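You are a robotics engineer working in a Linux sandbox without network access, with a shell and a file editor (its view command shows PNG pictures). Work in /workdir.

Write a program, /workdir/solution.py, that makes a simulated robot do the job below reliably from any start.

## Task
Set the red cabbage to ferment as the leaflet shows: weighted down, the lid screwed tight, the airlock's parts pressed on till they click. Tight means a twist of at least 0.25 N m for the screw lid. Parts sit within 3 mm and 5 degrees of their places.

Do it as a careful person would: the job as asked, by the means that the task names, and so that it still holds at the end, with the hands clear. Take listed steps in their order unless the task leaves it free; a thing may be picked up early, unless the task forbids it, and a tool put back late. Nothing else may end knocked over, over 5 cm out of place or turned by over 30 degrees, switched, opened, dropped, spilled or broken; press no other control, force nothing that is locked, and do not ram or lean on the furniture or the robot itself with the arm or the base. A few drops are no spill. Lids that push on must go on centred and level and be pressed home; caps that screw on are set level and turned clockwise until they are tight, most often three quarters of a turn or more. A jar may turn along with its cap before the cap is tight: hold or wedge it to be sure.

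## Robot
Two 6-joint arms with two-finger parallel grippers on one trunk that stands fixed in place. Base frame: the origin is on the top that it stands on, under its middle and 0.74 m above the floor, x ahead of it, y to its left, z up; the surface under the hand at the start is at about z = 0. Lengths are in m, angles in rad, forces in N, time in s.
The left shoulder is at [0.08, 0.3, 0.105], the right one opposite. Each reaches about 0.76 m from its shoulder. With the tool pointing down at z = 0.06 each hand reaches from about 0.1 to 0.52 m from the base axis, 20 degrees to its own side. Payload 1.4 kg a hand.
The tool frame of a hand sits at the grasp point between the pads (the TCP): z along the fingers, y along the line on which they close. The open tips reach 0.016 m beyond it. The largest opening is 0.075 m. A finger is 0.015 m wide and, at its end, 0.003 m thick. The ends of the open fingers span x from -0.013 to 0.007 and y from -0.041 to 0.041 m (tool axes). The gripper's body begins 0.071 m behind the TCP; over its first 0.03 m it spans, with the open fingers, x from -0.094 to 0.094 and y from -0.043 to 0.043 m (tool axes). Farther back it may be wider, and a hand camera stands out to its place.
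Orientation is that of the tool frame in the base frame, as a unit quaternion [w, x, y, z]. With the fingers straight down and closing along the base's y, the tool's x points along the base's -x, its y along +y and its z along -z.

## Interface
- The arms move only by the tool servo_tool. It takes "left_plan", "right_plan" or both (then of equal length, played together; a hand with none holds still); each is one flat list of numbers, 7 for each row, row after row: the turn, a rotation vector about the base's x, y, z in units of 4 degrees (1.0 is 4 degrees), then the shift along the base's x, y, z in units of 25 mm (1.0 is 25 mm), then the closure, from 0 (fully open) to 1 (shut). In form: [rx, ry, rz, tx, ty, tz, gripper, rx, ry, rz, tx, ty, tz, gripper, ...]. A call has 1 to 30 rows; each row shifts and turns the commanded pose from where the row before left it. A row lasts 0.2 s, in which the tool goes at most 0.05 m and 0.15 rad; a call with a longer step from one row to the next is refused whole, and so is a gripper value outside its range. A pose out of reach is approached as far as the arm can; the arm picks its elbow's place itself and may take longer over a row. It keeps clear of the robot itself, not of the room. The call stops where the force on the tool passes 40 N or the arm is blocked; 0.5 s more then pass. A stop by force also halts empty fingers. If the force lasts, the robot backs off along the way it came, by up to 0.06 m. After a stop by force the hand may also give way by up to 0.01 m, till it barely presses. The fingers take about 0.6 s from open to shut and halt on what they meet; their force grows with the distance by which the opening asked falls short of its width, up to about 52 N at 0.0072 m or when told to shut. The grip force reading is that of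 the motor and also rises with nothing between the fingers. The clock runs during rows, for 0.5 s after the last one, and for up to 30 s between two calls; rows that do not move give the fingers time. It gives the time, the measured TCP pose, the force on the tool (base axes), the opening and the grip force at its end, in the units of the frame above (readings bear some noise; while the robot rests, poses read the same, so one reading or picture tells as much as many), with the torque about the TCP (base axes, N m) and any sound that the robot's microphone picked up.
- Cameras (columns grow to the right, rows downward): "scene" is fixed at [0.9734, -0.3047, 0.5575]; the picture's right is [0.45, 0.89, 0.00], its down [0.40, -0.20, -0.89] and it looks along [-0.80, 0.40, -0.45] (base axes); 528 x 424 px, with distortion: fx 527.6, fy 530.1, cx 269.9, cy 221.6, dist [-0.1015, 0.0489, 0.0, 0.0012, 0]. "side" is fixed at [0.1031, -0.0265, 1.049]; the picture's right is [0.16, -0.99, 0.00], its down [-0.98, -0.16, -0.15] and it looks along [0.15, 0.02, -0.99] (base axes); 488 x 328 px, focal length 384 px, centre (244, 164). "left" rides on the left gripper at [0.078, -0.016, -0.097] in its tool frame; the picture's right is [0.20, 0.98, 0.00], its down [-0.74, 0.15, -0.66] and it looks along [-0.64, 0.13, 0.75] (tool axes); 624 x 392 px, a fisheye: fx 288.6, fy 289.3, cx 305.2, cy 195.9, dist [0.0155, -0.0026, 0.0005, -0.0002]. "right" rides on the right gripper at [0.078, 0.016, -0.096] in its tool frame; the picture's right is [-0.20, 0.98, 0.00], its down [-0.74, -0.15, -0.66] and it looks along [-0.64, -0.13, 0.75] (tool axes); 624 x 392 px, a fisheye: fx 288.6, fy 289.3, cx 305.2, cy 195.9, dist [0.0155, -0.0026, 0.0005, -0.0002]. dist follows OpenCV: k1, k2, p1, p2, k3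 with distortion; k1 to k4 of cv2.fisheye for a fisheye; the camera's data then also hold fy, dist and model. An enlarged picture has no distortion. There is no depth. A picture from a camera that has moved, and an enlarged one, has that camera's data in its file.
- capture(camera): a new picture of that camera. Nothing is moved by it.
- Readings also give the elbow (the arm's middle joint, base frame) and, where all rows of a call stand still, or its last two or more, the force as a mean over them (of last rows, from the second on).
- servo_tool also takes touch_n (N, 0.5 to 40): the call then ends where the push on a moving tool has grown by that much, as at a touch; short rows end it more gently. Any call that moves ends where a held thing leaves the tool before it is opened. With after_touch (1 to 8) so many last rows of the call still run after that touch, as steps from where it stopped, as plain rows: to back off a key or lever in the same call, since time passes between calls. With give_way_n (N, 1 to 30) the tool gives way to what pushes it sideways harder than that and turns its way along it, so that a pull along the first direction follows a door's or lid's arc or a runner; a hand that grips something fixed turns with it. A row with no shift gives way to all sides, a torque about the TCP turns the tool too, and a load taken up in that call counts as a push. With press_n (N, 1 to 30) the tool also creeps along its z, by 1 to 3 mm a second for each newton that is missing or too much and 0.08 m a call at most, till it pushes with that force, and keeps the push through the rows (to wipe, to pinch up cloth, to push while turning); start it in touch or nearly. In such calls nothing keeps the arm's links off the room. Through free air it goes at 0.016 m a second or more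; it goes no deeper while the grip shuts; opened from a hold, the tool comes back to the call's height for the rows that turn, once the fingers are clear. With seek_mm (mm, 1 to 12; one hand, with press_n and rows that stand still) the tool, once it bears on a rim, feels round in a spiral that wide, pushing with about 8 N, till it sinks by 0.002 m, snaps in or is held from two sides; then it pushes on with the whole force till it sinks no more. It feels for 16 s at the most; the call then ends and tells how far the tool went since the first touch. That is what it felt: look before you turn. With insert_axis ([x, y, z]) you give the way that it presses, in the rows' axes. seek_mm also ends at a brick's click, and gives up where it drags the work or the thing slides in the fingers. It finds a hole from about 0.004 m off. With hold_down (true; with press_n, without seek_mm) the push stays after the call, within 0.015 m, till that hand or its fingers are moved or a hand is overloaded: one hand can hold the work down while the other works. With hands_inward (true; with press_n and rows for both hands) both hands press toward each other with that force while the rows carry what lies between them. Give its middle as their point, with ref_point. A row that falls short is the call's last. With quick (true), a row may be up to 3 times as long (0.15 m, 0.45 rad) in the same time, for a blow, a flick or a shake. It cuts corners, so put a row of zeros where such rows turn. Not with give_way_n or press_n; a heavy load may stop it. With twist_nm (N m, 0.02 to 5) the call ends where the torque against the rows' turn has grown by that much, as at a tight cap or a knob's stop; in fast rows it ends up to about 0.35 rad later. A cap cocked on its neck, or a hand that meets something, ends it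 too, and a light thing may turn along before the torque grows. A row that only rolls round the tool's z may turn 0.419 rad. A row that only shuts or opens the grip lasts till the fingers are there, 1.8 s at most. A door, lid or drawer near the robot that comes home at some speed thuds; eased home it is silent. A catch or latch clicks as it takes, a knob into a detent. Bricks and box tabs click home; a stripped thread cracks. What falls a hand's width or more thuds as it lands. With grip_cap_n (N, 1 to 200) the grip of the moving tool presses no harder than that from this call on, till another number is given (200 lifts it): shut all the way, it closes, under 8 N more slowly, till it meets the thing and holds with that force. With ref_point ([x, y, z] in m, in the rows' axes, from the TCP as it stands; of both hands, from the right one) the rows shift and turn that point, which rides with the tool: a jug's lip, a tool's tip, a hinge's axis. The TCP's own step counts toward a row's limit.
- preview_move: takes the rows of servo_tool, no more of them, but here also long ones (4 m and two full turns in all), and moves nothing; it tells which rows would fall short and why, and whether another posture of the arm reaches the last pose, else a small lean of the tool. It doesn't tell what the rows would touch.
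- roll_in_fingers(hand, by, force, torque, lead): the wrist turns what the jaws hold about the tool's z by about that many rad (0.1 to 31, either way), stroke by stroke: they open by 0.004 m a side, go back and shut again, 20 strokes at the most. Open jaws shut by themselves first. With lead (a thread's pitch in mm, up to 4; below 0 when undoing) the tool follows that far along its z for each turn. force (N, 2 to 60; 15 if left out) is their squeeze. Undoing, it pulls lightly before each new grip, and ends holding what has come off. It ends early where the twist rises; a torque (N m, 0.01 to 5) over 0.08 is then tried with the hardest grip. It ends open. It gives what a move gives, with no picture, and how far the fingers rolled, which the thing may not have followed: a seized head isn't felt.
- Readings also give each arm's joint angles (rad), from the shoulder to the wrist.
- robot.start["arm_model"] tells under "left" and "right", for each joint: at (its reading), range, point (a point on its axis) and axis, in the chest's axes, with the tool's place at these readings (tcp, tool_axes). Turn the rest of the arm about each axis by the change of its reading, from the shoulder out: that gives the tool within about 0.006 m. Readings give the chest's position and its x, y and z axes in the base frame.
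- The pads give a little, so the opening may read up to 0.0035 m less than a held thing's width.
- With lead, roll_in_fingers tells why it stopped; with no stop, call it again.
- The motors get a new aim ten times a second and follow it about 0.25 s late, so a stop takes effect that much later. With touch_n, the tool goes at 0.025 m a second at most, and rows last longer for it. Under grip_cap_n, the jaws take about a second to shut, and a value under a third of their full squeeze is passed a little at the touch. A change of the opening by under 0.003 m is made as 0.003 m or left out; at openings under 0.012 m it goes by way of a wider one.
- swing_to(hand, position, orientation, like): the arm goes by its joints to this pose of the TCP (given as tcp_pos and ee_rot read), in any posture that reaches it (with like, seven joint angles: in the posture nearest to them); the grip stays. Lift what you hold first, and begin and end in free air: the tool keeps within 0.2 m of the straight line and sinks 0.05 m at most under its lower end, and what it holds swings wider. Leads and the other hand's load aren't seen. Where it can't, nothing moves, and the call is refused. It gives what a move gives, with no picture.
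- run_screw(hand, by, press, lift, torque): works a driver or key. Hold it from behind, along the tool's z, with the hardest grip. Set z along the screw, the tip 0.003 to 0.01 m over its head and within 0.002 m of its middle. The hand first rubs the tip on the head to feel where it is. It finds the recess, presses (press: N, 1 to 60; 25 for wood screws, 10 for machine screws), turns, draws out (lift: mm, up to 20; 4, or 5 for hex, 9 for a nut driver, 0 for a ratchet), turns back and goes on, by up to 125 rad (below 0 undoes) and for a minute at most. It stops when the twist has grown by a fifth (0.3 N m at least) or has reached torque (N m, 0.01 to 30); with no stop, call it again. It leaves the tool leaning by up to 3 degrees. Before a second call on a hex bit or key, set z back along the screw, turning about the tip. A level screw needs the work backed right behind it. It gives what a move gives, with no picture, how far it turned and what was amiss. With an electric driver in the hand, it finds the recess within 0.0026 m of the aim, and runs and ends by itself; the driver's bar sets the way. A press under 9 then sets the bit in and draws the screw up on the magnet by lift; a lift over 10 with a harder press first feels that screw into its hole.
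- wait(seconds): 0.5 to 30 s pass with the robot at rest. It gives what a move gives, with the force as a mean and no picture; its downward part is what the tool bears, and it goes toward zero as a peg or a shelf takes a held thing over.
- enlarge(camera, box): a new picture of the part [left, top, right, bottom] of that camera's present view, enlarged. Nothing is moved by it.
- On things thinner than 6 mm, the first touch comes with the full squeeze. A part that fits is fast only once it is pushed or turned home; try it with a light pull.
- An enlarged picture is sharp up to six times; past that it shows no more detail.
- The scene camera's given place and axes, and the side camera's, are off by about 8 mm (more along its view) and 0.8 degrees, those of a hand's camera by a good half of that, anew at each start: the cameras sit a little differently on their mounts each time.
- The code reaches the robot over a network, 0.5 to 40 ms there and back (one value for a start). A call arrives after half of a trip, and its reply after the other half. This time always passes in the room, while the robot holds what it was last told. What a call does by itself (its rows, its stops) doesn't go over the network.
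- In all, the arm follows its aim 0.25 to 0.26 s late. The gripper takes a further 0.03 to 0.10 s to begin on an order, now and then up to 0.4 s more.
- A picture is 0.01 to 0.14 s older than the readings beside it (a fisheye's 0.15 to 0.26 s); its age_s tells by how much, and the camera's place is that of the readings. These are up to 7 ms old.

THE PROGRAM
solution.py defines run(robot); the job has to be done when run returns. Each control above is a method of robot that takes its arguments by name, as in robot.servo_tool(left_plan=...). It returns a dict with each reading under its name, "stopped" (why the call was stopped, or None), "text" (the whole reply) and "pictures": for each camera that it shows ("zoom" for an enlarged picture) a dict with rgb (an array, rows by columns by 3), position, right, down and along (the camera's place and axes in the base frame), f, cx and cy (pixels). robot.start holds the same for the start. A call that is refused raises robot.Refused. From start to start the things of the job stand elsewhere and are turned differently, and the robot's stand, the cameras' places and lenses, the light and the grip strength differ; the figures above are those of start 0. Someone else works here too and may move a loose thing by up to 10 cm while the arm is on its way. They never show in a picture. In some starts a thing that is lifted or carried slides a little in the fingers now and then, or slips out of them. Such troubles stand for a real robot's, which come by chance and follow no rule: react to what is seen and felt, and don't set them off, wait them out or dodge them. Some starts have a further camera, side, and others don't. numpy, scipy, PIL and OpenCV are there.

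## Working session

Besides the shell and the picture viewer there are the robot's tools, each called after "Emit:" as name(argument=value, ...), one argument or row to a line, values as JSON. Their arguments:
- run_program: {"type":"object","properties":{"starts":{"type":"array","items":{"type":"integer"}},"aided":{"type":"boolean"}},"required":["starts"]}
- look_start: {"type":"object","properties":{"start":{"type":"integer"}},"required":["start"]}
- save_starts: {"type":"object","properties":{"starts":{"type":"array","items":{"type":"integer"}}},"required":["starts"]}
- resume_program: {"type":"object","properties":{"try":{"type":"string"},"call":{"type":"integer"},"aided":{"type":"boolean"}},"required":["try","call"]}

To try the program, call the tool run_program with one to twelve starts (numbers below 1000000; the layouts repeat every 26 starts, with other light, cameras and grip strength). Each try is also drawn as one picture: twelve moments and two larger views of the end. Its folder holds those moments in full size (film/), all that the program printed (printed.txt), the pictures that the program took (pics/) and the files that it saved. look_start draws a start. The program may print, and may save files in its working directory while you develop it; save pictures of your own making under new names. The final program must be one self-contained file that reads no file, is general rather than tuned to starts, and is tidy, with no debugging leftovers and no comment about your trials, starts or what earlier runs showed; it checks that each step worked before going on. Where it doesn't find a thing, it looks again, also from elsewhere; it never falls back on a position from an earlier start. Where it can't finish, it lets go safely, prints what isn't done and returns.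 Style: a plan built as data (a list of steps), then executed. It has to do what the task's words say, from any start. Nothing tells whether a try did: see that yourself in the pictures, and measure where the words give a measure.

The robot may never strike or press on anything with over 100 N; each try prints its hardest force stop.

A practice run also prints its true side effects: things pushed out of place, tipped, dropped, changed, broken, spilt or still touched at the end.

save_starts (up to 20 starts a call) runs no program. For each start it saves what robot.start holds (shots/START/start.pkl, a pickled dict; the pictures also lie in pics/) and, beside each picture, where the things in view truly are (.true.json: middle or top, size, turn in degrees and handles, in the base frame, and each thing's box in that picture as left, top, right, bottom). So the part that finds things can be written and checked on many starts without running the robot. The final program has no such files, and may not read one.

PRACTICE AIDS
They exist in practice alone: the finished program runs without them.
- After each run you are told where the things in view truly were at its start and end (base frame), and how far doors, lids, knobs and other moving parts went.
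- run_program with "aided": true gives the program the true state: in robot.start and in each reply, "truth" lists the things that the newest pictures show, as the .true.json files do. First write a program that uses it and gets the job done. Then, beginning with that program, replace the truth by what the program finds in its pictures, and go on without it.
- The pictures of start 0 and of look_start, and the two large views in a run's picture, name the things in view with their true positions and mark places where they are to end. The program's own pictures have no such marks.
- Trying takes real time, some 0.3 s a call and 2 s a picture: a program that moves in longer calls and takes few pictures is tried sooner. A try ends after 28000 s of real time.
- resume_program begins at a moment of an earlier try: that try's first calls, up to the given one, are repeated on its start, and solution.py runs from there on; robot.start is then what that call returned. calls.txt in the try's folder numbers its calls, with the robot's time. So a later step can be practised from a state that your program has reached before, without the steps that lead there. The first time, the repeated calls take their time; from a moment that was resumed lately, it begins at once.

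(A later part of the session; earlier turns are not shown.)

```bash
cd /workdir; ls; wc -l src/*.py dev/*.py; cat build.sh; cat src/a_head.py
```

```text
an1.py
an2.py
build.sh
dev
kin.py
lg.sh
mont.py
pics
pv.py
runs
shots
sm.sh
solution.py
src
src_v1
src_v2
start0
tl.sh
tr.py
   188 src/a_head.py
   268 src/b_vision.py
   192 src/c_arm.py
   278 src/d_world.py
   166 src/e_pilot.py
   112 src/f_lookout.py
   341 src/g_job.py
    12 dev/bias.py
    23 dev/cal.py
    34 dev/common.py
     3 dev/ed.py
    23 dev/evid.py
    58 dev/fit.py
    28 dev/fric.py
    76 dev/lib0.py
    39 dev/m1.py
    38 dev/s1.py
    26 dev/s2.py
    19 dev/s3.py
     8 dev/s4.py
    12 dev/s5.py
    12 dev/s6.py
    10 dev/s7.py
    17 dev/s8.py
     4 dev/s9.py
    16 dev/stiff.py
    21 dev/t1.py
   111 dev/tail.py
     8 dev/truth.py
    15 dev/v1.py
    16 dev/v2.py
    59 dev/v3.py
    17 dev/v4.py
    24 dev/v5.py
    13 dev/v6.py
    58 dev/v7.py
    28 dev/v8.py
   144 dev/vis0.py
    16 dev/x.py
    18 dev/x_oracle.py
    11 dev/yaws.py
  2562 total
#!/bin/bash
# usage: build.sh [extra files]  (dev build);  build.sh final
cd /workdir
if [ "$1" = final ]; then cat src/*.py > solution.py; else cat src/*.py dev/tail.py "$@" > solution.py; fi
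python3 -c "import ast;ast.parse(open('/workdir/solution.py').read())"
"""Assembles the fermenting jar in the leaflet's order.

Every part is a solid of revolution, so it is found by fitting its outline to the edges in a hand
camera's picture. The same fits feed one Kalman filter that also learns how far the arms and their
cameras lie from where they are read. One hand works while the other one watches from the side.
"""
import re
from dataclasses import dataclass

import cv2
import numpy as np
from scipy.spatial import ConvexHull
from scipy.spatial.transform import Rotation

MM = 0.001
DEG = np.pi / 180
UP = np.array([0.0, 0.0, 1.0])
BOARD_TOP = 12 * MM
BLOCK_TOP = 40 * MM
FULL_OPENING = 75 * MM
PADS = np.array([1.5, 0, 8.5]) * MM   # where the fingers hold a part, in the tool's frame


# ---------------------------------------------------------------- the parts and the plan

@dataclass(frozen=True)
class Kind:
    """A part's shape as (radius, height) polylines, and how it is held. Lengths are in mm."""
    solid: tuple
    clear: tuple = ()        # polylines that hide nothing: glass and printed lines
    hue: tuple = ()          # range of its hue in degrees, if it has a strong colour
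    plain: float = 1         # how well its outline shows
    rest: float = 0          # height of its foot over the board while it waits
    grip_width: float = 0
    grip_height: float = 0   # of the pads over its foot
    grip_side: float = 0     # of the grasp from its axis
    grip_force: float = 20


KINDS = {
    "jar": Kind(
        solid=((0, 1.4), (52.2, 1.4), (52.2, 13.1), (46.8, 13.1), (46.8, 113), (0, 113)),
        clear=(((50, 13.1), (50, 159.4), (46, 159.4)),), hue=(285, 350), plain=0.6),
    "plate": Kind(
        solid=((0, 0), (43, 0), (44.5, 1.4), (44.5, 4.6), (4.9, 4.6), (4.9, 39.7), (3, 42.7),
               (0, 42.7)),
        grip_width=10, grip_height=27, grip_force=30),
    "weight": Kind(
        solid=((5.9, 2), (7.9, 0), (23.9, 0), (25.9, 1.8), (25.9, 12.6), (23.9, 14.6), (7.9, 14.6),
               (5.9, 12.6), (5.9, 2)),
        grip_width=52, grip_height=9, grip_force=30),
    "gasket": Kind(
        solid=((40.4, 0), (43.3, 0), (45.5, 3), (45.5, 7.3), (49.5, 7.3), (49.5, 9.6), (40.4, 9.6),
               (40.4, 0)),
        hue=(185, 230), grip_width=9, grip_height=10.5, grip_side=45, grip_force=15),
    "lid": Kind(
        solid=((0, 0), (55.25, 0), (55.25, 18.5), (54.25, 19.6), (18.55, 19.6), (18.55, 42.7),
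               (16.9, 43.8), (10.5, 43.8), (8.9, 42.2), (8.9, 20)),
        grip_width=36, grip_height=35, grip_force=45),
    "ring": Kind(
        solid=((19.9, 1.1), (21, 0), (27.9, 0), (27.9, 9.5), (19.9, 9.5), (19.9, 1.1)),
        hue=(75, 165), grip_width=56, grip_height=8, grip_force=15),
    "bung": Kind(
        solid=((0, 0), (7.3, 0), (8.4, 1.5), (8.4, 14), (13, 14), (13, 24.9), (12, 26), (6.5, 26),
               (4.5, 23.9), (4.5, 14)),
        hue=(2, 22), rest=14, grip_width=26, grip_height=23, grip_force=30),
    "cup": Kind(
        solid=((0, 0), (3, 0), (4.4, 2), (4.4, 21), (5.5, 24.2), (5.5, 63.3), (4, 65.1), (0, 65.1)),
        clear=(((17, 21.2), (17, 24.2), (17, 45), (17, 46.1), (17, 72.2), (16.1, 73), (14.7, 72.6),
                (14.7, 24.2)),),
        rest=7, grip_width=34, grip_height=45, grip_force=25),
    "float": Kind(
        solid=((0, 0), (10.5, 0), (10.5, 29.7), (0, 31)),
        hue=(38, 65), grip_width=21, grip_height=25, grip_force=12),
    "cap": Kind(
        solid=((0, 0), (20.4, 0), (20.4, 10.8), (19.5, 11.8), (0, 11.8)),
        hue=(-15, 12), grip_width=41, grip_height=9, grip_force=28),
}


@dataclass(frozen=True)
class Step:
    """One picture of the leaflet. Heights are those of the part's foot over the base's, in mm."""
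    part: str
    base: str
    action: str
    mouth: float   # where the part first meets the base
    seat: float    # where it is home
    fall: float = 0   # how far it slides on by itself where the fingers cannot follow
    ease: float = 6   # how far each finger opens to let go
    sweep: float = 0  # how far the hand may have to turn it with one grip, anticlockwise


PLAN = [
    Step("plate", "jar", "lay", mouth=160, seat=113.2),
    Step("weight 1", "plate", "lay", mouth=42.7, seat=4.8, fall=6, ease=3),
    Step("weight 2", "plate", "lay", mouth=42.7, seat=19.7, fall=1, ease=4),
    Step("gasket", "jar", "lay", mouth=160, seat=152.7, fall=2),
    Step("lid", "jar", "screw", mouth=162.3, seat=147.2, fall=5, sweep=-75 * DEG),
    Step("ring", "lid", "lay", mouth=43.8, seat=19.7),
    Step("bung", "lid", "press", mouth=43.8, seat=29.8, fall=3, sweep=56 * DEG),
    Step("cup", "bung", "press", mouth=26, seat=5, fall=3),
    Step("float", "cup", "lay", mouth=73, seat=37, fall=19),
    Step("cap", "cup", "press", mouth=73, seat=64, fall=3),
]


class Setback(Exception):
    """Something did not work; the step may be tried again."""


# ---------------------------------------------------------------- geometry

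def rot(vector):
    return cv2.Rodrigues(np.asarray(vector, float))[0]


def rotvec(matrix):
    return Rotation.from_matrix(matrix).as_rotvec()


def unit(v):
    return v / (np.linalg.norm(v, axis=-1, keepdims=True) + 1e-12)


def angle_between(a, b):
    return float(np.arccos(np.clip(a @ b, -1, 1)))


def turn_onto(a, b):
    """The smallest rotation that takes the direction a to the direction b."""
    return rot(unit(np.cross(a, b)) * angle_between(a, b))


def attitude(heading, tilt):
    """Tool axes with the fingers raised from straight down by tilt, toward heading."""
    return rot([0, 0, heading]) @ rot([0, -tilt, 0]) @ np.diag([-1.0, 1.0, -1.0])


def spread(across, up, tilt=0.0, spin=0.0):
    """Covariance of a twist (shift, turn) from standard deviations."""
    return np.diag([across, across, up, tilt, tilt, spin]) ** 2


def transfer(lever, axes=np.eye(3)):
    """Takes a twist given in these axes to the base's axes and to a pivot that lies lever away."""
    matrix = np.kron(np.eye(2), axes)
    matrix[:3, 3:] = np.cross(axes.T, lever).T
    return matrix


class Pose:
    def __init__(self, p=(0, 0, 0), R=np.eye(3)):
        self.p, self.R = np.array(p, float), R

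    def __matmul__(self, other):
        return Pose(self.p + self.R @ other.p, self.R @ other.R)

    def __add__(self, shift):
        return Pose(self.p + shift, self.R)

    @property
    def axis(self):
        return self.R[:, 2]

    def inverse(self):
        return Pose(-self.p @ self.R, self.R.T)

    def outer(self, points):
        return self.p + np.asarray(points) @ self.R.T

    def inner(self, points):
        return (points - self.p) @ self.R

    def moved(self, twist, pivot=None):
        pivot = self.p if pivot is None else pivot
        turn = rot(twist[3:])
        return Pose(pivot + twist[:3] + turn @ (self.p - pivot), turn @ self.R)

    def twist_to(self, other):
        return np.r_[other.p - self.p, rotvec(other.R @ self.R.T)]


def camera_pose(picture):
    axes = np.c_[picture["right"], picture["down"], picture["along"]]
    return Pose(picture["position"], Rotation.from_matrix(axes).as_matrix())
```

```bash
cd /workdir; cat src/b_vision.py src/c_arm.py
```

```text
# ---------------------------------------------------------------- shapes and pictures

class Revolved:
    """A solid of revolution about its z axis."""

    def __init__(self, kind):
        self.solid = np.array(kind.solid) * MM
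        self.lines = [self.solid] + [np.array(line) * MM for line in kind.clear]
        corners = np.unique(np.vstack(self.lines), axis=0)
        self.radius, self.height = corners.max(axis=0)
        self.size = max(self.radius, self.height / 2)
        wide, high = (corners > np.array([self.radius, self.height]) - 3.5 * MM).T
        self.shoulders = {(self.radius, corners[wide, 1].max()), (corners[high, 0].max(), self.height)}

    def edges(self, eye, spacing):
        """Points and tangents on its rims and on its outline as seen from eye."""
        rows = []
        bearing, away = np.arctan2(eye[1], eye[0]), np.hypot(eye[0], eye[1]) + 1e-9
        for line in self.lines:
            for r, z in np.unique(line[line[:, 0] > 0], axis=0):
                a = np.linspace(0, 2 * np.pi, int(np.clip(6.3 * r / spacing, 10, 400)), False)
                cos, sin = np.cos(a), np.sin(a)
                rows.append(np.c_[r * cos, r * sin, z + 0 * a, -sin, cos, 0 * a])
            for (r0, z0), (r1, z1) in zip(line, line[1:]):
                count = int(abs(z1 - z0) * away / np.linalg.norm(eye) / spacing)
                graze = (r0 + (r1 - r0) * (eye[2] - z0) / (z1 - z0)) / away if count else 1
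                if abs(graze) < 1:
                    for a in bearing + np.arccos(graze) * np.array([-1, 1]):
                        out = np.array([np.cos(a), np.sin(a), 0])
                        rows.append(segment(r0 * out + z0 * UP, r1 * out + z1 * UP, count))
        return np.hsplit(np.vstack(rows), 2)

    def hides(self, points, eye):
        x, y, z = points.T
        dx, dy, dz = unit(eye - points).T
        hidden = np.zeros(len(points), bool)
        for (r0, z0), (r1, z1) in zip(self.solid, self.solid[1:]):
            if z0 == z1:
                t = (z0 - z) / (dz + 1e-12)
                r = np.hypot(x + t * dx, y + t * dy)
                hidden |= (t > 0.6 * MM) & ((r - r0) * (r - r1) < 0)
                continue
            slope = (r1 - r0) / (z1 - z0)
            r, dr = r0 + slope * (z - z0), slope * dz
            a, b = dx * dx + dy * dy - dr * dr + 1e-12, x * dx + y * dy - r * dr
            square = b * b - a * (x * x + y * y - r * r)
            for t in (np.outer([-1, 1], np.sqrt(np.abs(square))) - b) / a:
                height = z + t * dz
                hidden |= (square > 0) & (t > 0.6 * MM) & ((height - z0) * (height - z1) < 0)
        return hidden


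class Fingers:
    """The two fingers at some opening, in the tool's frame."""
    OUTLINE = MM * np.array([(6.8, 22.8, -59.5), (8.6, 20.9, -51), (8.2, 6.3, -15.2),
                             (7.8, 1.7, 12.1), (6.5, -0.5, 13), (-5, -0.9, 11.3),
                             (-43.8, 0.9, -33.5)])
    SECTIONS = [[(x, y, z) for x in (back, 9.5) for y in (-1, thick)]
                for back, thick, z in ((-5, 3, 14), (-30, 7.5, -15), (-70, 27, -60))]
    HULLS = [ConvexHull(MM * np.array(a + b)).equations for a, b in zip(SECTIONS, SECTIONS[1:])]
    height = 0.0

    def __init__(self, opening):
        self.half = np.array([0, opening / 2, 0])

    def edges(self, eye, spacing):
        rows = []
        for side in (-1, 1):
            corners = (self.OUTLINE + self.half) * [1, side, 1]
            for a, b in zip(corners, corners[1:]):
                rows.append(segment(a, b, int(1.5 * np.linalg.norm(b - a) / spacing) + 2))
        return np.hsplit(np.vstack(rows), 2)

    def hides(self, points, eye):
        hidden = np.zeros(len(points), bool)
        for mirror in ([1, 1, 1], [1, -1, 1]):
            for planes in self.HULLS:
                outside = (points * mirror - self.half) @ planes[:, :3].T + planes[:, 3]
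                rate = ((eye - points) * mirror) @ planes[:, :3].T + 1e-12
                enter = np.where(rate < 0, -outside / rate, 0).max(axis=1, initial=0)
                leave = np.where(rate > 0, -outside / rate, 1).min(axis=1, initial=1)
                hidden |= enter < leave
        return hidden


def segment(a, b, count):
    share = (np.arange(count)[:, None] + 0.5) / count
    return np.c_[a + share * (b - a), np.tile(unit(b - a), (count, 1))]


@dataclass
class Match:
    """How a shape has to move to lie on a picture's edges."""
    twist: np.ndarray
    information: np.ndarray
    support: float = 0.0


class View:
    """An enlarged picture from a hand's camera. Poses are given in the camera's frame."""
    DIRECTIONS = 12
    FEWEST_POINTS = 25
    LENIENCE = 1.6   # the search goes this much farther than the doubt suggests

    def __init__(self, picture):
        self.f = picture["f"]
        self.centre = np.array([picture["cx"], picture["cy"]]) - 0.5
        self.image = cv2.GaussianBlur(np.asarray(picture["rgb"], np.float32), (0, 0), 0.8)
        self.size = np.array(self.image.shape[1::-1])
        self.maps = {}

    def project(self, points):
        return self.centre + self.f * points[..., :2] / np.maximum(points[..., 2:], MM)

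    def shows(self, points):
        pixels = self.project(points)
        return ((pixels > 4) & (pixels < self.size - 5)).all(axis=-1)

    def motion(self, points, pivot):
        """Pixels that each point moves per unit of twist about pivot."""
        shift = np.zeros((len(points), 2, 3))
        shift[:, 0, 0] = shift[:, 1, 1] = 1
        shift[:, :, 2] = -points[:, :2] / points[:, 2:]
        shift *= self.f / points[:, 2, None, None]
        return np.concatenate([shift, np.cross((points - pivot)[:, None], shift)], axis=2)

    def outline(self, shape, pose, screens=(), spacing=5):
        """Visible edge points of a shape, with their normals in the picture."""
        distance = np.linalg.norm(pose.outer(shape.height * UP))
        points, tangents = shape.edges(pose.inverse().p, spacing * distance / self.f)
        points, tangents = pose.outer(points), tangents @ pose.R.T
        keep = np.flatnonzero(self.shows(points))
        for screen, place in [(shape, pose), *screens][isinstance(shape, Fingers):]:
            keep = keep[~screen.hides(place.inner(points[keep]), place.inverse().p)]
        points = points[keep]
        along = unit(self.project(points + 1e-4 * tangents[keep]) - self.project(points))
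        return points, along[:, ::-1] * [-1, 1]

    @staticmethod
    def strength(gradient, brightness):
        return gradient ** 2 / (gradient ** 2 + (0.02 * (brightness + 40)) ** 2)

    def edges_across(self, pixels, normals, reach):
        """Offsets and strengths of the edges met along each normal."""
        steps = np.arange(-reach - 2, reach + 3)
        lines = pixels[:, None] + steps[:, None] * normals[:, None]
        aside = normals[:, None, ::-1] * [1, -1]
        colour = np.mean([cv2.remap(self.image, np.float32(lines + k * aside), None,
                                    cv2.INTER_LINEAR, borderMode=cv2.BORDER_REPLICATE)
                          for k in (-2, 0, 2)], axis=0)
        slope = np.linalg.norm(colour[:, 2:] - colour[:, :-2], axis=2) / 2
        before, here, after = slope[:, :-2], slope[:, 1:-1], slope[:, 2:]
        peak = (here > before) & (here >= after)
        fine = peak * 0.5 * (before - after) / np.minimum(before - 2 * here + after, -1e-6)
        return steps[2:-2] + fine, peak * self.strength(here, colour[:, 2:-2].mean(axis=2))

    def edge_maps(self, slack):
        """Edge strength for each direction, widened by slack pixels."""
        if not self.maps:
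            gx, gy = (cv2.Sobel(self.image, -1, k, 1 - k) / 8 for k in (1, 0))
            cos, sin = (gx * gx - gy * gy).sum(axis=2), 2 * (gx * gy).sum(axis=2)
            slope, angle = np.sqrt(np.hypot(cos, sin)), np.arctan2(sin, cos) / 2
            y, x = np.indices(slope.shape, dtype=np.float32)
            edge = self.strength(slope, self.image.mean(axis=2))
            for k in (-1, 1):
                edge *= slope >= cv2.remap(slope, x + k * np.cos(angle), y + k * np.sin(angle), 1)
            self.maps[0] = [np.float32(edge * np.clip(6 * np.cos(2 * (angle - a)) - 4.5, 0, 1))
                            for a in np.linspace(0, np.pi, self.DIRECTIONS, False, dtype="f")]
        if slack not in self.maps:
            box = np.ones((2 * slack + 1,) * 2, np.uint8)
            wide = np.array([cv2.blur(cv2.dilate(m, box), (2 * slack - 1,) * 2)
                             for m in self.maps[0]])
            self.maps[slack] = wide - 0.5 * np.roll(wide, self.DIRECTIONS // 2, axis=0)
        return self.maps[slack]

    def rough_support(self, pixels, normals, slack):
        """Edge strength near each of several placings of one outline."""
        angle = np.arctan2(normals[:, 1], normals[:, 0])
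        direction = np.round(angle * self.DIRECTIONS / np.pi).astype(int) % self.DIRECTIONS
        x, y = (np.clip(pixels[..., k] + 0.5, 0, self.size[k] - 1).astype(int) for k in (0, 1))
        return self.edge_maps(slack)[direction, y, x].mean(axis=-1)

    def match(self, shape, pose, covariance, screens=()):
        """The likeliest twist about the shape's origin, given the twist's covariance."""
        points, normals = self.outline(shape, pose, screens)
        if len(points) < self.FEWEST_POINTS:
            return Match(np.zeros(6), np.zeros((6, 6)))
        some = slice(None, None, len(points) // 200 + 1)
        root, prior = np.linalg.cholesky(covariance), np.linalg.inv(covariance)
        lenient = prior / self.LENIENCE ** 2
        seeds = self.seeds(points[some], normals[some], pose.p, self.LENIENCE * root)
        best = max((self.refine(shape, pose, lenient, screens, seed) for seed in seeds),
                   key=lambda m: m.support - 0.004 * m.twist @ lenient @ m.twist)
        twist = np.linalg.solve(best.information + prior, (best.information + lenient) @ best.twist)
        return Match(twist, best.information, best.support)

    def seeds(self, points, normals, pivot, root, slack=4):
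        """A few distinct twists that roughly fit, from a random search that narrows down."""
        pixels = np.float32(self.project(points))
        motion = self.motion(points, pivot) @ root
        across = np.einsum("ni,nij->nj", normals, motion)
        power, modes = np.linalg.eigh(across.T @ across / len(points))
        scale = np.sqrt(np.maximum(power, 1e-9))
        motion = np.float32(motion @ modes).reshape(-1, 6)

        def score(z):
            placings = pixels + (np.float32(z) @ motion.T).reshape(*z.shape[:-1], -1, 2)
            return self.rough_support(placings, normals, slack) - 0.003 * (z * z).sum(axis=-1)

        random = np.random.default_rng(0)
        z = random.normal(size=(int(np.clip(8 * power[-1], 300, 9000)), 6))
        z *= np.where(scale > 0.4 * scale[-1], 1.3, 0.8)
        scores = score(z)
        for keep, stride in ((80, 1.2), (50, 0.8), (40, 0.5), (30, 0.3)):
            jitter = random.normal(size=(keep, 30, 6)) * np.minimum(stride * slack / scale, 0.7)
            jitter[:, 0] = 0
            brood = z[np.argsort(-scores)[:keep], None] + jitter
            scores = score(brood)
            z, scores = brood[np.arange(keep), scores.argmax(axis=1)], scores.max(axis=1)
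        chosen = [np.zeros(6)]
        for candidate in z[np.argsort(-scores)]:
            if all(np.linalg.norm((candidate - c) * scale) > 0.6 * slack for c in chosen):
                chosen.append(candidate)
        return [root @ modes @ c for c in chosen[:5]]

    def refine(self, shape, pose, prior, screens, twist):
        for width in (3, 2, 1.2, 0.8):
            moved = pose.moved(twist)
            points, normals = self.outline(shape, moved, screens)
            if len(points) < self.FEWEST_POINTS:
                return Match(twist, np.zeros((6, 6)))
            offsets, strengths = self.edges_across(self.project(points), normals, int(3 * width + 2))
            rows = np.einsum("ni,nij->nj", normals, self.motion(points, moved.p))
            change = np.zeros(6)
            for _ in range(8):
                miss = offsets - (rows @ change)[:, None]
                pull = strengths * np.exp(-0.5 * (miss / width) ** 2)
                total = pull.sum(axis=1)
                aim = (pull * offsets).sum(axis=1) / (total + 1e-9)
                weight = 0.3 * total / (total + 0.25) / width ** 2
                information = rows.T @ (rows * weight[:, None])
                change = np.linalg.solve(information + prior,
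                                         rows.T @ (weight * aim) - prior @ twist)
            twist = twist + change
        return Match(twist, information, self.support(shape, pose.moved(twist), screens))

    def support(self, shape, pose, screens):
        """The share of the outline that has an edge under it, beyond what chance would give."""
        points, normals = self.outline(shape, pose, screens)
        if len(points) < self.FEWEST_POINTS:
            return 0.0
        pixels = self.project(points)
        outward = np.sign(((pixels - pixels.mean(axis=0)) * normals).sum(axis=1, keepdims=True))
        offsets, strengths = self.edges_across(pixels, normals * outward, 20)

        def share(aside):
            return (strengths * np.exp(-0.5 * ((offsets - aside) / 1.2) ** 2)).max(axis=1).mean()

        chance = np.median([share(aside) for aside in range(6, 20, 2)])
        return (share(0) - chance) / (1 - chance)

    def has_hue(self, points, hue):
        x, y = np.moveaxis(np.clip(self.project(points), 0, self.size - 1).astype(int), -1, 0)
        hsv = cv2.cvtColor(self.image[y, x].reshape(-1, 1, 3) / 255, cv2.COLOR_RGB2HSV)[:, 0]
        fits = ((hsv[:, 0] - hue[0]) % 360 < hue[1] - hue[0]) & (hsv[:, 1] > 0.2)
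        return fits.reshape(x.shape)


# ---------------------------------------------------------------- an arm as its motors tell it

class Arm:
    JOINTS = [0, 1, 3, 4, 5, 6]
    LIMIT_MARGIN = 0.05
    ROWS_PER_CALL = 30
    STIFFNESS = np.array([350, 350, 350, 13, 13, 10])   # N m per rad
    GIVE = 0.35 * MM   # per N, of the links and the pads
    FINGER = MM * np.array([(5, 1, 10, 3), (-3, 1, 9, 3), (4, 2, -2, 4), (-12, 2, -2, 4),
                            (4, 3, -15, 5), (-22, 3, -15, 5)]
                           + [(x, 7, -32, 8) for x in (2, -17, -35)]
                           + [(x, 12, -55, 14) for x in (-2, -28, -54, -80)])
    HAND = MM * np.array([(x, y, -78, 20) for x in (-15, -45, -75) for y in (-30, 30)]
                         + [(-44, 0, -110, 35), (-44, 0, -160, 40)])

    def __init__(self, robot, name):
        self.robot, self.name = robot, name
        model, chest = robot.start["arm_model"][name], np.array(robot.start["chest position"])
        self.home = np.array(model["at"])[self.JOINTS]
        self.low, self.high = np.array(model["range"])[self.JOINTS].T
        self.low[2] = 0.3   # the elbow stays bent
        self.points = np.array(model["point"])[self.JOINTS] + chest
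        self.axes = unit(np.array(model["axis"])[self.JOINTS])
        tool_axes = Rotation.from_matrix(np.array(model["tool_axes"]).T).as_matrix()
        self.tool = Pose(chest + model["tcp"], tool_axes)
        self.foot = self.points[0] * [1, 1, 0]
        self.side = np.sign(self.foot[1])
        self.closure = 0.0
        self.heard = ""
        self.note(robot.start)
        self.lens = robot.start["pictures"][name]
        self.mount = self.reading.inverse() @ camera_pose(self.lens)

    def note(self, reply):
        turn = Rotation.from_quat(np.roll(reply[self.name + "_ee_rot"], -1))
        self.reading = Pose(reply[self.name + "_tcp_pos"], turn.as_matrix())
        self.joints = np.array(reply[self.name + "_joint angles"])[self.JOINTS]
        self.opening = reply[self.name + "_width"]
        self.force = np.linalg.norm(reply[self.name + "_wrist_force"])
        self.heard += str(reply.get("heard", ""))

    def has_heard_click(self):
        return "snap" in self.heard or "click" in self.heard

    def heading(self, point):
        return np.arctan2(point[1] - self.foot[1], point[0] - self.foot[0])

    def links(self, joints):
        """The frame at each joint, then the tool's."""
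        frames, carried = [], Pose()
        for point, axis, change in zip(self.points, self.axes, joints - self.home):
            frames.append(Pose(carried.outer(point), carried.R))
            turn = rot(axis * change)
            carried = carried @ Pose(point - turn @ point, turn)
        return frames + [carried @ self.tool]

    def jacobian(self, links):
        axes = np.array([link.R @ axis for link, axis in zip(links, self.axes)])
        levers = links[-1].p - np.array([link.p for link in links[:-1]])
        return np.c_[np.cross(axes, levers), axes].T

    def solve(self, pose):
        """Joint angles for a pose, and how far they stay from their limits (below 0: no reach)."""
        joints = self.home.copy()
        joints[0] = self.heading(pose.p) * self.axes[0, 2]
        for _ in range(25):
            links = self.links(joints)
            miss, J = links[-1].twist_to(pose), self.jacobian(links)
            if np.abs(miss).max() < 1e-5:
                room = np.minimum(joints - self.low, self.high - joints)
                return joints, room.min() - self.LIMIT_MARGIN
            change = np.linalg.solve(J.T @ J + 1e-6 * np.eye(6), J.T @ miss)
            joints = joints + change * min(1, 0.5 / np.abs(change).max())
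        return joints, -1.0

    def within_limits(self, joints):
        return np.clip(joints, self.low + self.LIMIT_MARGIN, self.high - self.LIMIT_MARGIN)

    def ascent(self, joints, height):
        """Postures that raise the tool straight up, as far as the joints allow."""
        postures = [joints]
        while len(postures) < 20:
            links = self.links(postures[-1])
            rise = min(height - links[-1].p[2], 8 * MM * min(len(postures), 3))
            if rise < 2 * MM:
                break
            J = self.jacobian(links)
            J[:, 2] *= postures[-1][2] > 0.65   # a nearly straight elbow is left as it is
            change = np.linalg.solve(J.T @ J + 3e-4 * np.eye(6), J[2] * rise)
            postures.append(self.within_limits(postures[-1] + change))
        return postures

    def error_modes(self, joints):
        """The tool's twist for one standard deviation of each way in which an arm is off."""
        links = self.links(joints)
        J, tool = self.jacobian(links), links[-1]
        masses = [(1, 1.4, (links[1].p + links[2].p) / 2), (2, 1.0, (links[2].p + links[3].p) / 2),
                  (3, 0.45, links[4].p), (5, 1.0, tool.outer([-0.044, 0, -0.11]))]
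        load = [sum(9.8 * mass * np.cross(UP, place - links[j].p) @ J[3:, j]
                    for last, mass, place in masses if last >= j) for j in range(6)]
        modes = [J * [0.015, 0.015, 0.015, 0.04, 0.04, 0.04],
                 J * load * [0, 0.002, 0.002, 0.008, 0.015, 0.01]]
        for link, shift in zip(links, (3, 1, 1, 1, 1, 1, 6)):
            modes.append(transfer(tool.p - link.p, link.R) * ([shift * MM] * 3 + [0.003] * 3))
        return np.hstack(modes)

    def spheres(self, tool, opening):
        """The fingers, and the rest of the hand, as spheres (x, y, z, radius)."""
        finger = self.FINGER + [0, opening / 2, 0, 0]
        camera = self.mount.outer([0, 0, -14 * MM])
        stalk = [(*(camera + [-0.04, 0, -0.008]), 0.014), (*camera, 0.019),
                 (*(self.mount.p - 0.023 * UP), 0.025)]
        groups = [np.vstack([finger, finger * [1, -1, 1, 1]]), np.vstack([self.HAND, stalk])]
        return [np.c_[tool.outer(group[:, :3]), group[:, 3]] for group in groups]

    def bearing_down(self, pose, force):
        """What to ask of the soft joints so that the tool, held at pose, pushes straight down."""
        joints = self.solve(pose + -force * self.GIVE * UP)[0]
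        J = transfer(pose.R @ PADS) @ self.jacobian(self.links(joints))
        return self.links(self.within_limits(joints - force * J[2] / self.STIFFNESS))[-1]

    def rows(self, poses, start, pace):
        """Rows that lead through poses (as the motors read them), none longer than pace."""
        rows = []
        for last, pose in zip([start, *poses], poses):
            shift, turn = np.split(last.twist_to(pose), 2)
            count = int(max(np.linalg.norm(shift), 0.3 * np.linalg.norm(turn)) / pace) + 1
            rows += [[*turn / (4 * DEG * count), *shift / (25 * MM * count), self.closure]] * count
        return rows

    def plan(self, rows):
        return {self.name + "_plan": np.ravel(rows).astype(float).tolist()}

    def reaches(self, postures):
        """Whether the robot itself, which keeps clear of its own body, would take these postures."""
        approach = np.linspace(self.joints, postures[0], 4)[1:-1]
        path = [*approach, *postures[::len(postures) // 28 + 1]]
        rows = self.rows([self.links(joints)[-1] for joints in path], self.reading, np.inf)
        text = self.robot.preview_move(**self.plan(rows))["text"]
        last_short = re.search(r"fall short: row (?:\d+, )*(\d+)", text)
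        return not last_short or int(last_short[1]) <= len(approach)

    def play(self, poses, rest=0, pace=38 * MM, start=None, **options):
        """Runs through poses. Start is the pose last asked for, where that is not the present one."""
        rows = self.rows(poses, start or self.reading, pace) + [[0] * 6 + [self.closure]] * rest
        for first in range(0, len(rows), self.ROWS_PER_CALL):
            plan = self.plan(rows[first:first + self.ROWS_PER_CALL])
            reply = self.robot.servo_tool(**plan, **options)
            self.note(reply)
            if "twist_nm" in options and "torque" in (reply["stopped"] or ""):
                break
            if reply["stopped"]:
                raise Setback(reply["stopped"])
        return reply

    def nudge(self, shift, lever):
        """Shifts a point of the tool a little; without the wrist, which sticks, where that works."""
        J = self.jacobian(self.links(self.joints))[:, :3]
        twist = J @ np.linalg.solve((transfer(lever) @ J)[:3], shift)
        slight = np.linalg.norm(twist[3:]) < 1.5 * DEG
        self.play([self.reading.moved(twist) if slight else self.reading + shift])

    def aim_opening(self, opening):
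        """The fingers go there along with the next move."""
        self.closure = float(np.clip(1 - opening / FULL_OPENING, 0, 1))

    def open(self, opening):
        self.aim_opening(opening)
        self.play([], rest=1)

    def grip(self, force):
        self.aim_opening(0)
        self.play([], rest=2, grip_cap_n=force)

    def photograph(self, rays):
        """An enlarged picture of the directions given in the camera's frame."""
        lens = self.lens
        aside = np.hypot(rays[:, :1], rays[:, 1:2]) + 1e-9
        off_axis = np.arctan2(aside, rays[:, 2:])
        if lens.get("model") != "fisheye":
            off_axis = np.tan(np.minimum(off_axis, 1.3))
        pixels = [lens["cx"], lens["cy"]] + lens["f"] * off_axis * rays[:, :2] / aside
        size = np.array(lens["rgb"].shape[1::-1])
        low, high = np.clip([pixels.min(axis=0), pixels.max(axis=0)], 0, size)
        half = np.clip((high - low) / 2, 50, 175)
        middle = np.clip((low + high) / 2, half, size - half)
        box = [int(v) for v in np.r_[middle - half, middle + half]]
        picture = self.robot.enlarge(camera=self.name, box=box)["pictures"]["zoom"]
        self.reading = camera_pose(picture) @ self.mount.inverse()
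        return View(picture)
```

```bash
cd /workdir; cat src/d_world.py
```

```text
# ---------------------------------------------------------------- where things truly are

class Part:
    def __init__(self, name):
        self.name = name
        self.kind = KINDS[name.split()[0]]
        self.shape = Revolved(self.kind)
        self.pose = None      # in the holder's tool frame while held; None until found
        self.holder = None
        self.grasp = None
        self.taken_from = None
        self.tried = []       # the tool's axes in earlier attempts to take it
        self.fitted = name == "jar"   # it belongs to the assembly

    def opening(self, gap=9):
        return min((self.kind.grip_width + 2 * gap) * MM, FULL_OPENING)


class World:
    """A Kalman filter over the arms' errors, the cameras' mounts and the parts' poses."""
    PLAY = spread(1.2 * MM, 1.2 * MM, 0.3 * DEG, 0.3 * DEG)   # what no model of an arm tells
    SLIDE = np.diag([1.5 * MM, 0.5 * MM, 1.5 * MM, 1.5 * DEG, 3 * DEG, 1.5 * DEG]) ** 2
    PUSH = spread(2.5 * MM, 0.2 * MM)
    DROP = spread(MM, 2 * MM, 1.5 * DEG)
    LEAST_SUPPORT = 0.33
    CLEAR_SUPPORT = 0.42
    SIGHT = 0.48   # farther off, the parts are too small to be told apart

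    def __init__(self, arms):
        self.arms = arms
        self.parts = {name: Part(name) for name in ["jar"] + [step.part for step in PLAN]}
        blocks = {name: np.zeros(6) for name in self.parts}
        for arm in arms:
            blocks[arm.name, "errors"] = np.ones(arm.error_modes(arm.joints).shape[1])
            blocks[arm.name, "mount"] = np.diag(spread(4.5 * MM, 5 * MM, 0.4 * DEG, 0.4 * DEG))
            blocks[arm.name, "play"] = np.diag(self.PLAY)
        ends = np.cumsum([len(block) for block in blocks.values()])
        self.at = {key: slice(end - len(blocks[key]), end) for key, end in zip(blocks, ends)}
        self.covariance = np.diag(np.concatenate(list(blocks.values())))
        self.state = np.zeros(ends[-1])
        self.last_joints = {arm.name: arm.joints for arm in arms}
        self.sockets = {}        # places of the block, known from the parts that stood in it
        self.middle = None       # where the jar first stood
        self.stack = {}          # the assembly's poses on the jar while the jar is missing

    def partner(self, arm):
        return next(other for other in self.arms if other is not arm)

    def error(self, arm, joints):
        modelled = arm.error_modes(joints) @ self.state[self.at[arm.name, "errors"]]
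        return modelled + self.memory(arm, joints) * self.state[self.at[arm.name, "play"]]

    def memory(self, arm, joints):
        """How much of the play that was last seen still holds in another posture."""
        return np.exp(-np.linalg.norm(joints - self.last_joints[arm.name]) / 0.8)

    def tool(self, arm):
        return arm.reading.moved(self.error(arm, arm.joints))

    def camera(self, arm):
        return self.tool(arm) @ arm.mount.moved(self.state[self.at[arm.name, "mount"]], np.zeros(3))

    def reading_for(self, arm, tool):
        """What the motors have to read for the tool to be truly there."""
        reading = tool
        for _ in range(2):
            reading = tool.moved(-self.error(arm, arm.solve(reading)[0]))
        return reading

    def pose(self, part):
        return self.tool(part.holder) @ part.pose if part.holder else part.pose

    def load(self, arm):
        return next((part for part in self.known() if part.holder is arm), None)

    def known(self):
        return [part for part in self.parts.values() if part.pose is not None]

    def missing(self):
        return [part for part in self.parts.values() if part.pose is None and part not in self.stack]

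    def assembly(self):
        return [part for part in self.known() if part.fitted]

    def top_near(self, part):
        """The height of the highest thing at or right beside a part."""
        return max(surround(each.pose, each.shape.radius, 0, each.shape.height)[:, 2].max()
                   for each in self.known()
                   if np.linalg.norm((each.pose.p - part.pose.p)[:2]) < 70 * MM)

    def put(self, part, pose, covariance, holder=None, base=None):
        """Starts a part's estimate anew; on a base it shares that base's uncertainty."""
        part.pose, part.holder = pose, holder
        part.fitted = base is not None or part.name == "jar"
        own, P = self.at[part.name], self.covariance
        P[own] = P[self.at[base.name]] if base else 0
        P[:, own] = P[:, self.at[base.name]] if base else 0
        P[own, own] += covariance

    def forget(self, part):
        """A part is no longer where it was. The assembly goes missing as a whole."""
        jar = self.parts["jar"]
        lost = self.assembly() if part.fitted else [part]
        self.stack.update({p: p.pose + -jar.pose.p for p in lost if p.fitted and p is not jar})
        for each in lost:
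            each.pose = each.holder = None

    def welcome(self, part):
        """Takes in a part that was just found, with all that its place tells."""
        if part.kind.rest:
            self.sockets[part] = part.pose.p
        if part.name == "jar":
            while self.stack:
                rider, pose = self.stack.popitem()
                self.put(rider, pose + part.pose.p, spread(0.5 * MM, 0.5 * MM), base=part)
            self.middle = self.middle or part.pose

    def loosen(self, parts, covariance):
        """The parts may have moved together."""
        for a in parts:
            for b in parts:
                self.covariance[self.at[a.name], self.at[b.name]] += covariance

    def unsettle(self, part, scale=1.0):
        """The part may have slid in the fingers, or been pushed where it stands."""
        if part.holder:
            lever = transfer(part.pose.p - PADS)
            self.loosen([part], scale ** 2 * lever @ self.SLIDE @ lever.T)
        else:
            self.loosen(self.assembly() if part.fitted else [part], scale ** 2 * self.PUSH)

    def strain(self, arm):
        """The arm bears on something, and bends in a way that its motors do not read."""
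        play = self.at[arm.name, "play"]
        self.covariance[play, play] += 3 * self.PLAY

    def photograph(self, arm, points):
        for each in self.arms:
            kept, play = 0.9 * self.memory(each, each.joints), self.at[each.name, "play"]
            self.state[play] *= kept
            self.covariance[play] *= kept
            self.covariance[:, play] *= kept
            self.covariance[play, play] += (1 - kept ** 2) * self.PLAY
            self.last_joints[each.name] = each.joints
        return arm.photograph(self.camera(arm).inner(points))

    def tool_rows(self, arm, pivot):
        rows = np.zeros((6, len(self.state)))
        lever = transfer(pivot - arm.reading.p)
        rows[:, self.at[arm.name, "errors"]] = lever @ arm.error_modes(arm.joints)
        rows[:, self.at[arm.name, "play"]] = lever
        return rows

    def screens(self, arm, but):
        """All that may hide a part from the arm's camera, in that camera's frame."""
        things = [(part.shape, self.pose(part)) for part in self.known() if part is not but]
        things += [(Fingers(each.opening), self.tool(each)) for each in self.arms]
        back = self.camera(arm).inverse()
        return [(shape, back @ pose) for shape, pose in things if back.outer(pose.p)[2] > 0]

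    def compare(self, arm, view, part):
        """Fits a part in a view. Gives the match and what ties it to the filter's state."""
        pose, camera, tool = self.pose(part), self.camera(arm), self.tool(arm)
        rows = -self.tool_rows(arm, pose.p)
        rows[:, self.at[arm.name, "mount"]] = -transfer(pose.p - tool.p, tool.R)
        rows[:, self.at[part.name]] = np.eye(6)
        if part.holder:
            rows += self.tool_rows(part.holder, pose.p)
            rows[:, self.at[part.name]] = transfer(np.zeros(3), self.tool(part.holder).R)
        rows = transfer(np.zeros(3), camera.R.T) @ rows
        seen = camera.inverse() @ pose
        bias = spread(0.2 * MM, 0.2 * MM, *[0.2 * MM / part.shape.size + 0.1 * DEG] * 2)
        bias[:3, :3] += np.outer(seen.p, seen.p) * (0.15 * MM / part.shape.radius) ** 2
        from_middle = transfer(-seen.axis * part.shape.height / 2)
        doubt = rows @ self.covariance @ rows.T + from_middle @ bias @ from_middle.T
        return view.match(part.shape, seen, doubt, self.screens(arm, part)), rows, doubt

    def absorb(self, match, rows, doubt):
        link = self.covariance @ rows.T
        self.state += link @ np.linalg.solve(doubt, match.twist)
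        gain = match.information @ np.linalg.inv(np.eye(6) + doubt @ match.information)
        self.covariance -= link @ ((gain + gain.T) / 2) @ link.T
        for part in self.parts.values():
            if part.pose is not None:
                part.pose = part.pose.moved(self.state[self.at[part.name]])
            self.state[self.at[part.name]] = 0

    def observe(self, arm, view, part, least=LEAST_SUPPORT):
        match, rows, doubt = self.compare(arm, view, part)
        surprise = match.twist @ np.linalg.solve(doubt, match.twist)
        if match.support < least * part.kind.plain or surprise > 20:
            return False
        self.absorb(match, rows, doubt)
        return True

    def in_plain_view(self, arm, view, part):
        seen = self.camera(arm).inverse() @ self.pose(part)
        points = surround(seen, part.shape.radius, 0.5 * part.shape.height, part.shape.height)
        visible = view.shows(points) & (np.linalg.norm(points, axis=1) < self.SIGHT)
        for screen, place in self.screens(arm, part):
            visible &= ~screen.hides(place.inner(points), place.inverse().p)
        return visible.mean() > 0.55

    def observe_fingers(self, arm, view):
        """Learns how the camera sits on its mount from where it sees its own fingers."""
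        seen = self.camera(arm).inverse() @ self.tool(arm)
        rows = np.zeros((6, len(self.state)))
        rows[:, self.at[arm.name, "mount"]] = -transfer(np.zeros(3), seen.R)
        doubt = rows @ self.covariance @ rows.T + spread(0.2 * MM, 0.3 * MM, 0.2 * DEG, 0.2 * DEG)
        match = view.match(Fingers(arm.opening), seen, doubt)
        if match.support > 0.55:
            self.absorb(match, rows, doubt)
            return True
        return False

    def candidates(self, arm, view, part, posture):
        """Places in the view where the part may rest in this posture, the likeliest first."""
        tile, pitch = 40 * MM, 2.5 * MM
        back, shape = self.camera(arm).inverse(), part.shape
        fingers = [(Fingers(arm.opening), back @ self.tool(arm))]
        ticks = np.arange(-tile / 2, tile / 2, pitch)
        shifts = np.array([(x, y, 0) for x in ticks for y in ticks])
        inside = interior(shape)
        found = []
        for x in np.arange(0.06, 0.62, tile):
            for y in np.arange(-0.44, 0.45, tile):
                pose = posture + [x, y, 0]
                seen = back @ pose
                middle = seen.outer(shape.height / 2 * UP)
                if not view.shows(middle) or np.linalg.norm(middle) > self.SIGHT:
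                    continue
                moves = (shifts @ back.R.T)[:, None]
                fit = self.is_free(part, pose.outer(shape.height / 2 * UP) + shifts)
                if part.kind.hue:
                    fit &= view.has_hue(seen.outer(inside) + moves, part.kind.hue).mean(axis=1) > 0.4
                if not fit.any():
                    continue
                points, normals = view.outline(shape, seen, fingers)
                if len(points) >= view.FEWEST_POINTS:
                    scores = view.rough_support(view.project(points + moves[fit]), normals, 2)
                    found.append((scores.max(), pose + shifts[fit][scores.argmax()]))
        return sorted(found, key=lambda item: -item[0])

    def is_free(self, part, places):
        free = np.ones(len(places), bool)
        for other in self.known():
            if other is not part and not other.holder:
                gap = np.linalg.norm((places - other.pose.p)[:, :2], axis=1)
                free &= gap > 0.8 * max(other.shape.radius, part.shape.radius)
        return free

    def discover(self, arm, view, part):
        """Looks for a part all over a view."""
        posture = Pose((BOARD_TOP + part.kind.rest * MM) * UP)
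        doubt_at_rest = spread(3 * MM, 0.4 * MM)
        trials = []
        for _, pose in self.candidates(arm, view, part, posture)[:3]:
            self.put(part, pose, doubt_at_rest)
            if self.in_plain_view(arm, view, part):
                trials.append((self.compare(arm, view, part)[0].support, pose))
        support, pose = max(trials, key=lambda trial: trial[0], default=(0, None))
        part.pose = None
        return pose if support > 0.4 * part.kind.plain else None


def interior(shape):
    """Points that lie well inside a shape's solid."""
    ring = (shape.solid[:, 0].min() + shape.solid[:, 0].max()) / 2
    return np.array([(ring * np.cos(a), ring * np.sin(a), share * shape.solid[:, 1].max())
                     for a in np.arange(8) * np.pi / 4 for share in (0.7, 0.9)])


def surround(pose, radius, low, high):
    """Points around a stretch of a pose's z axis."""
    return pose.outer([(radius * np.cos(a), radius * np.sin(a), z)
                       for a in np.arange(12) * np.pi / 6 for z in (low, high)])
```

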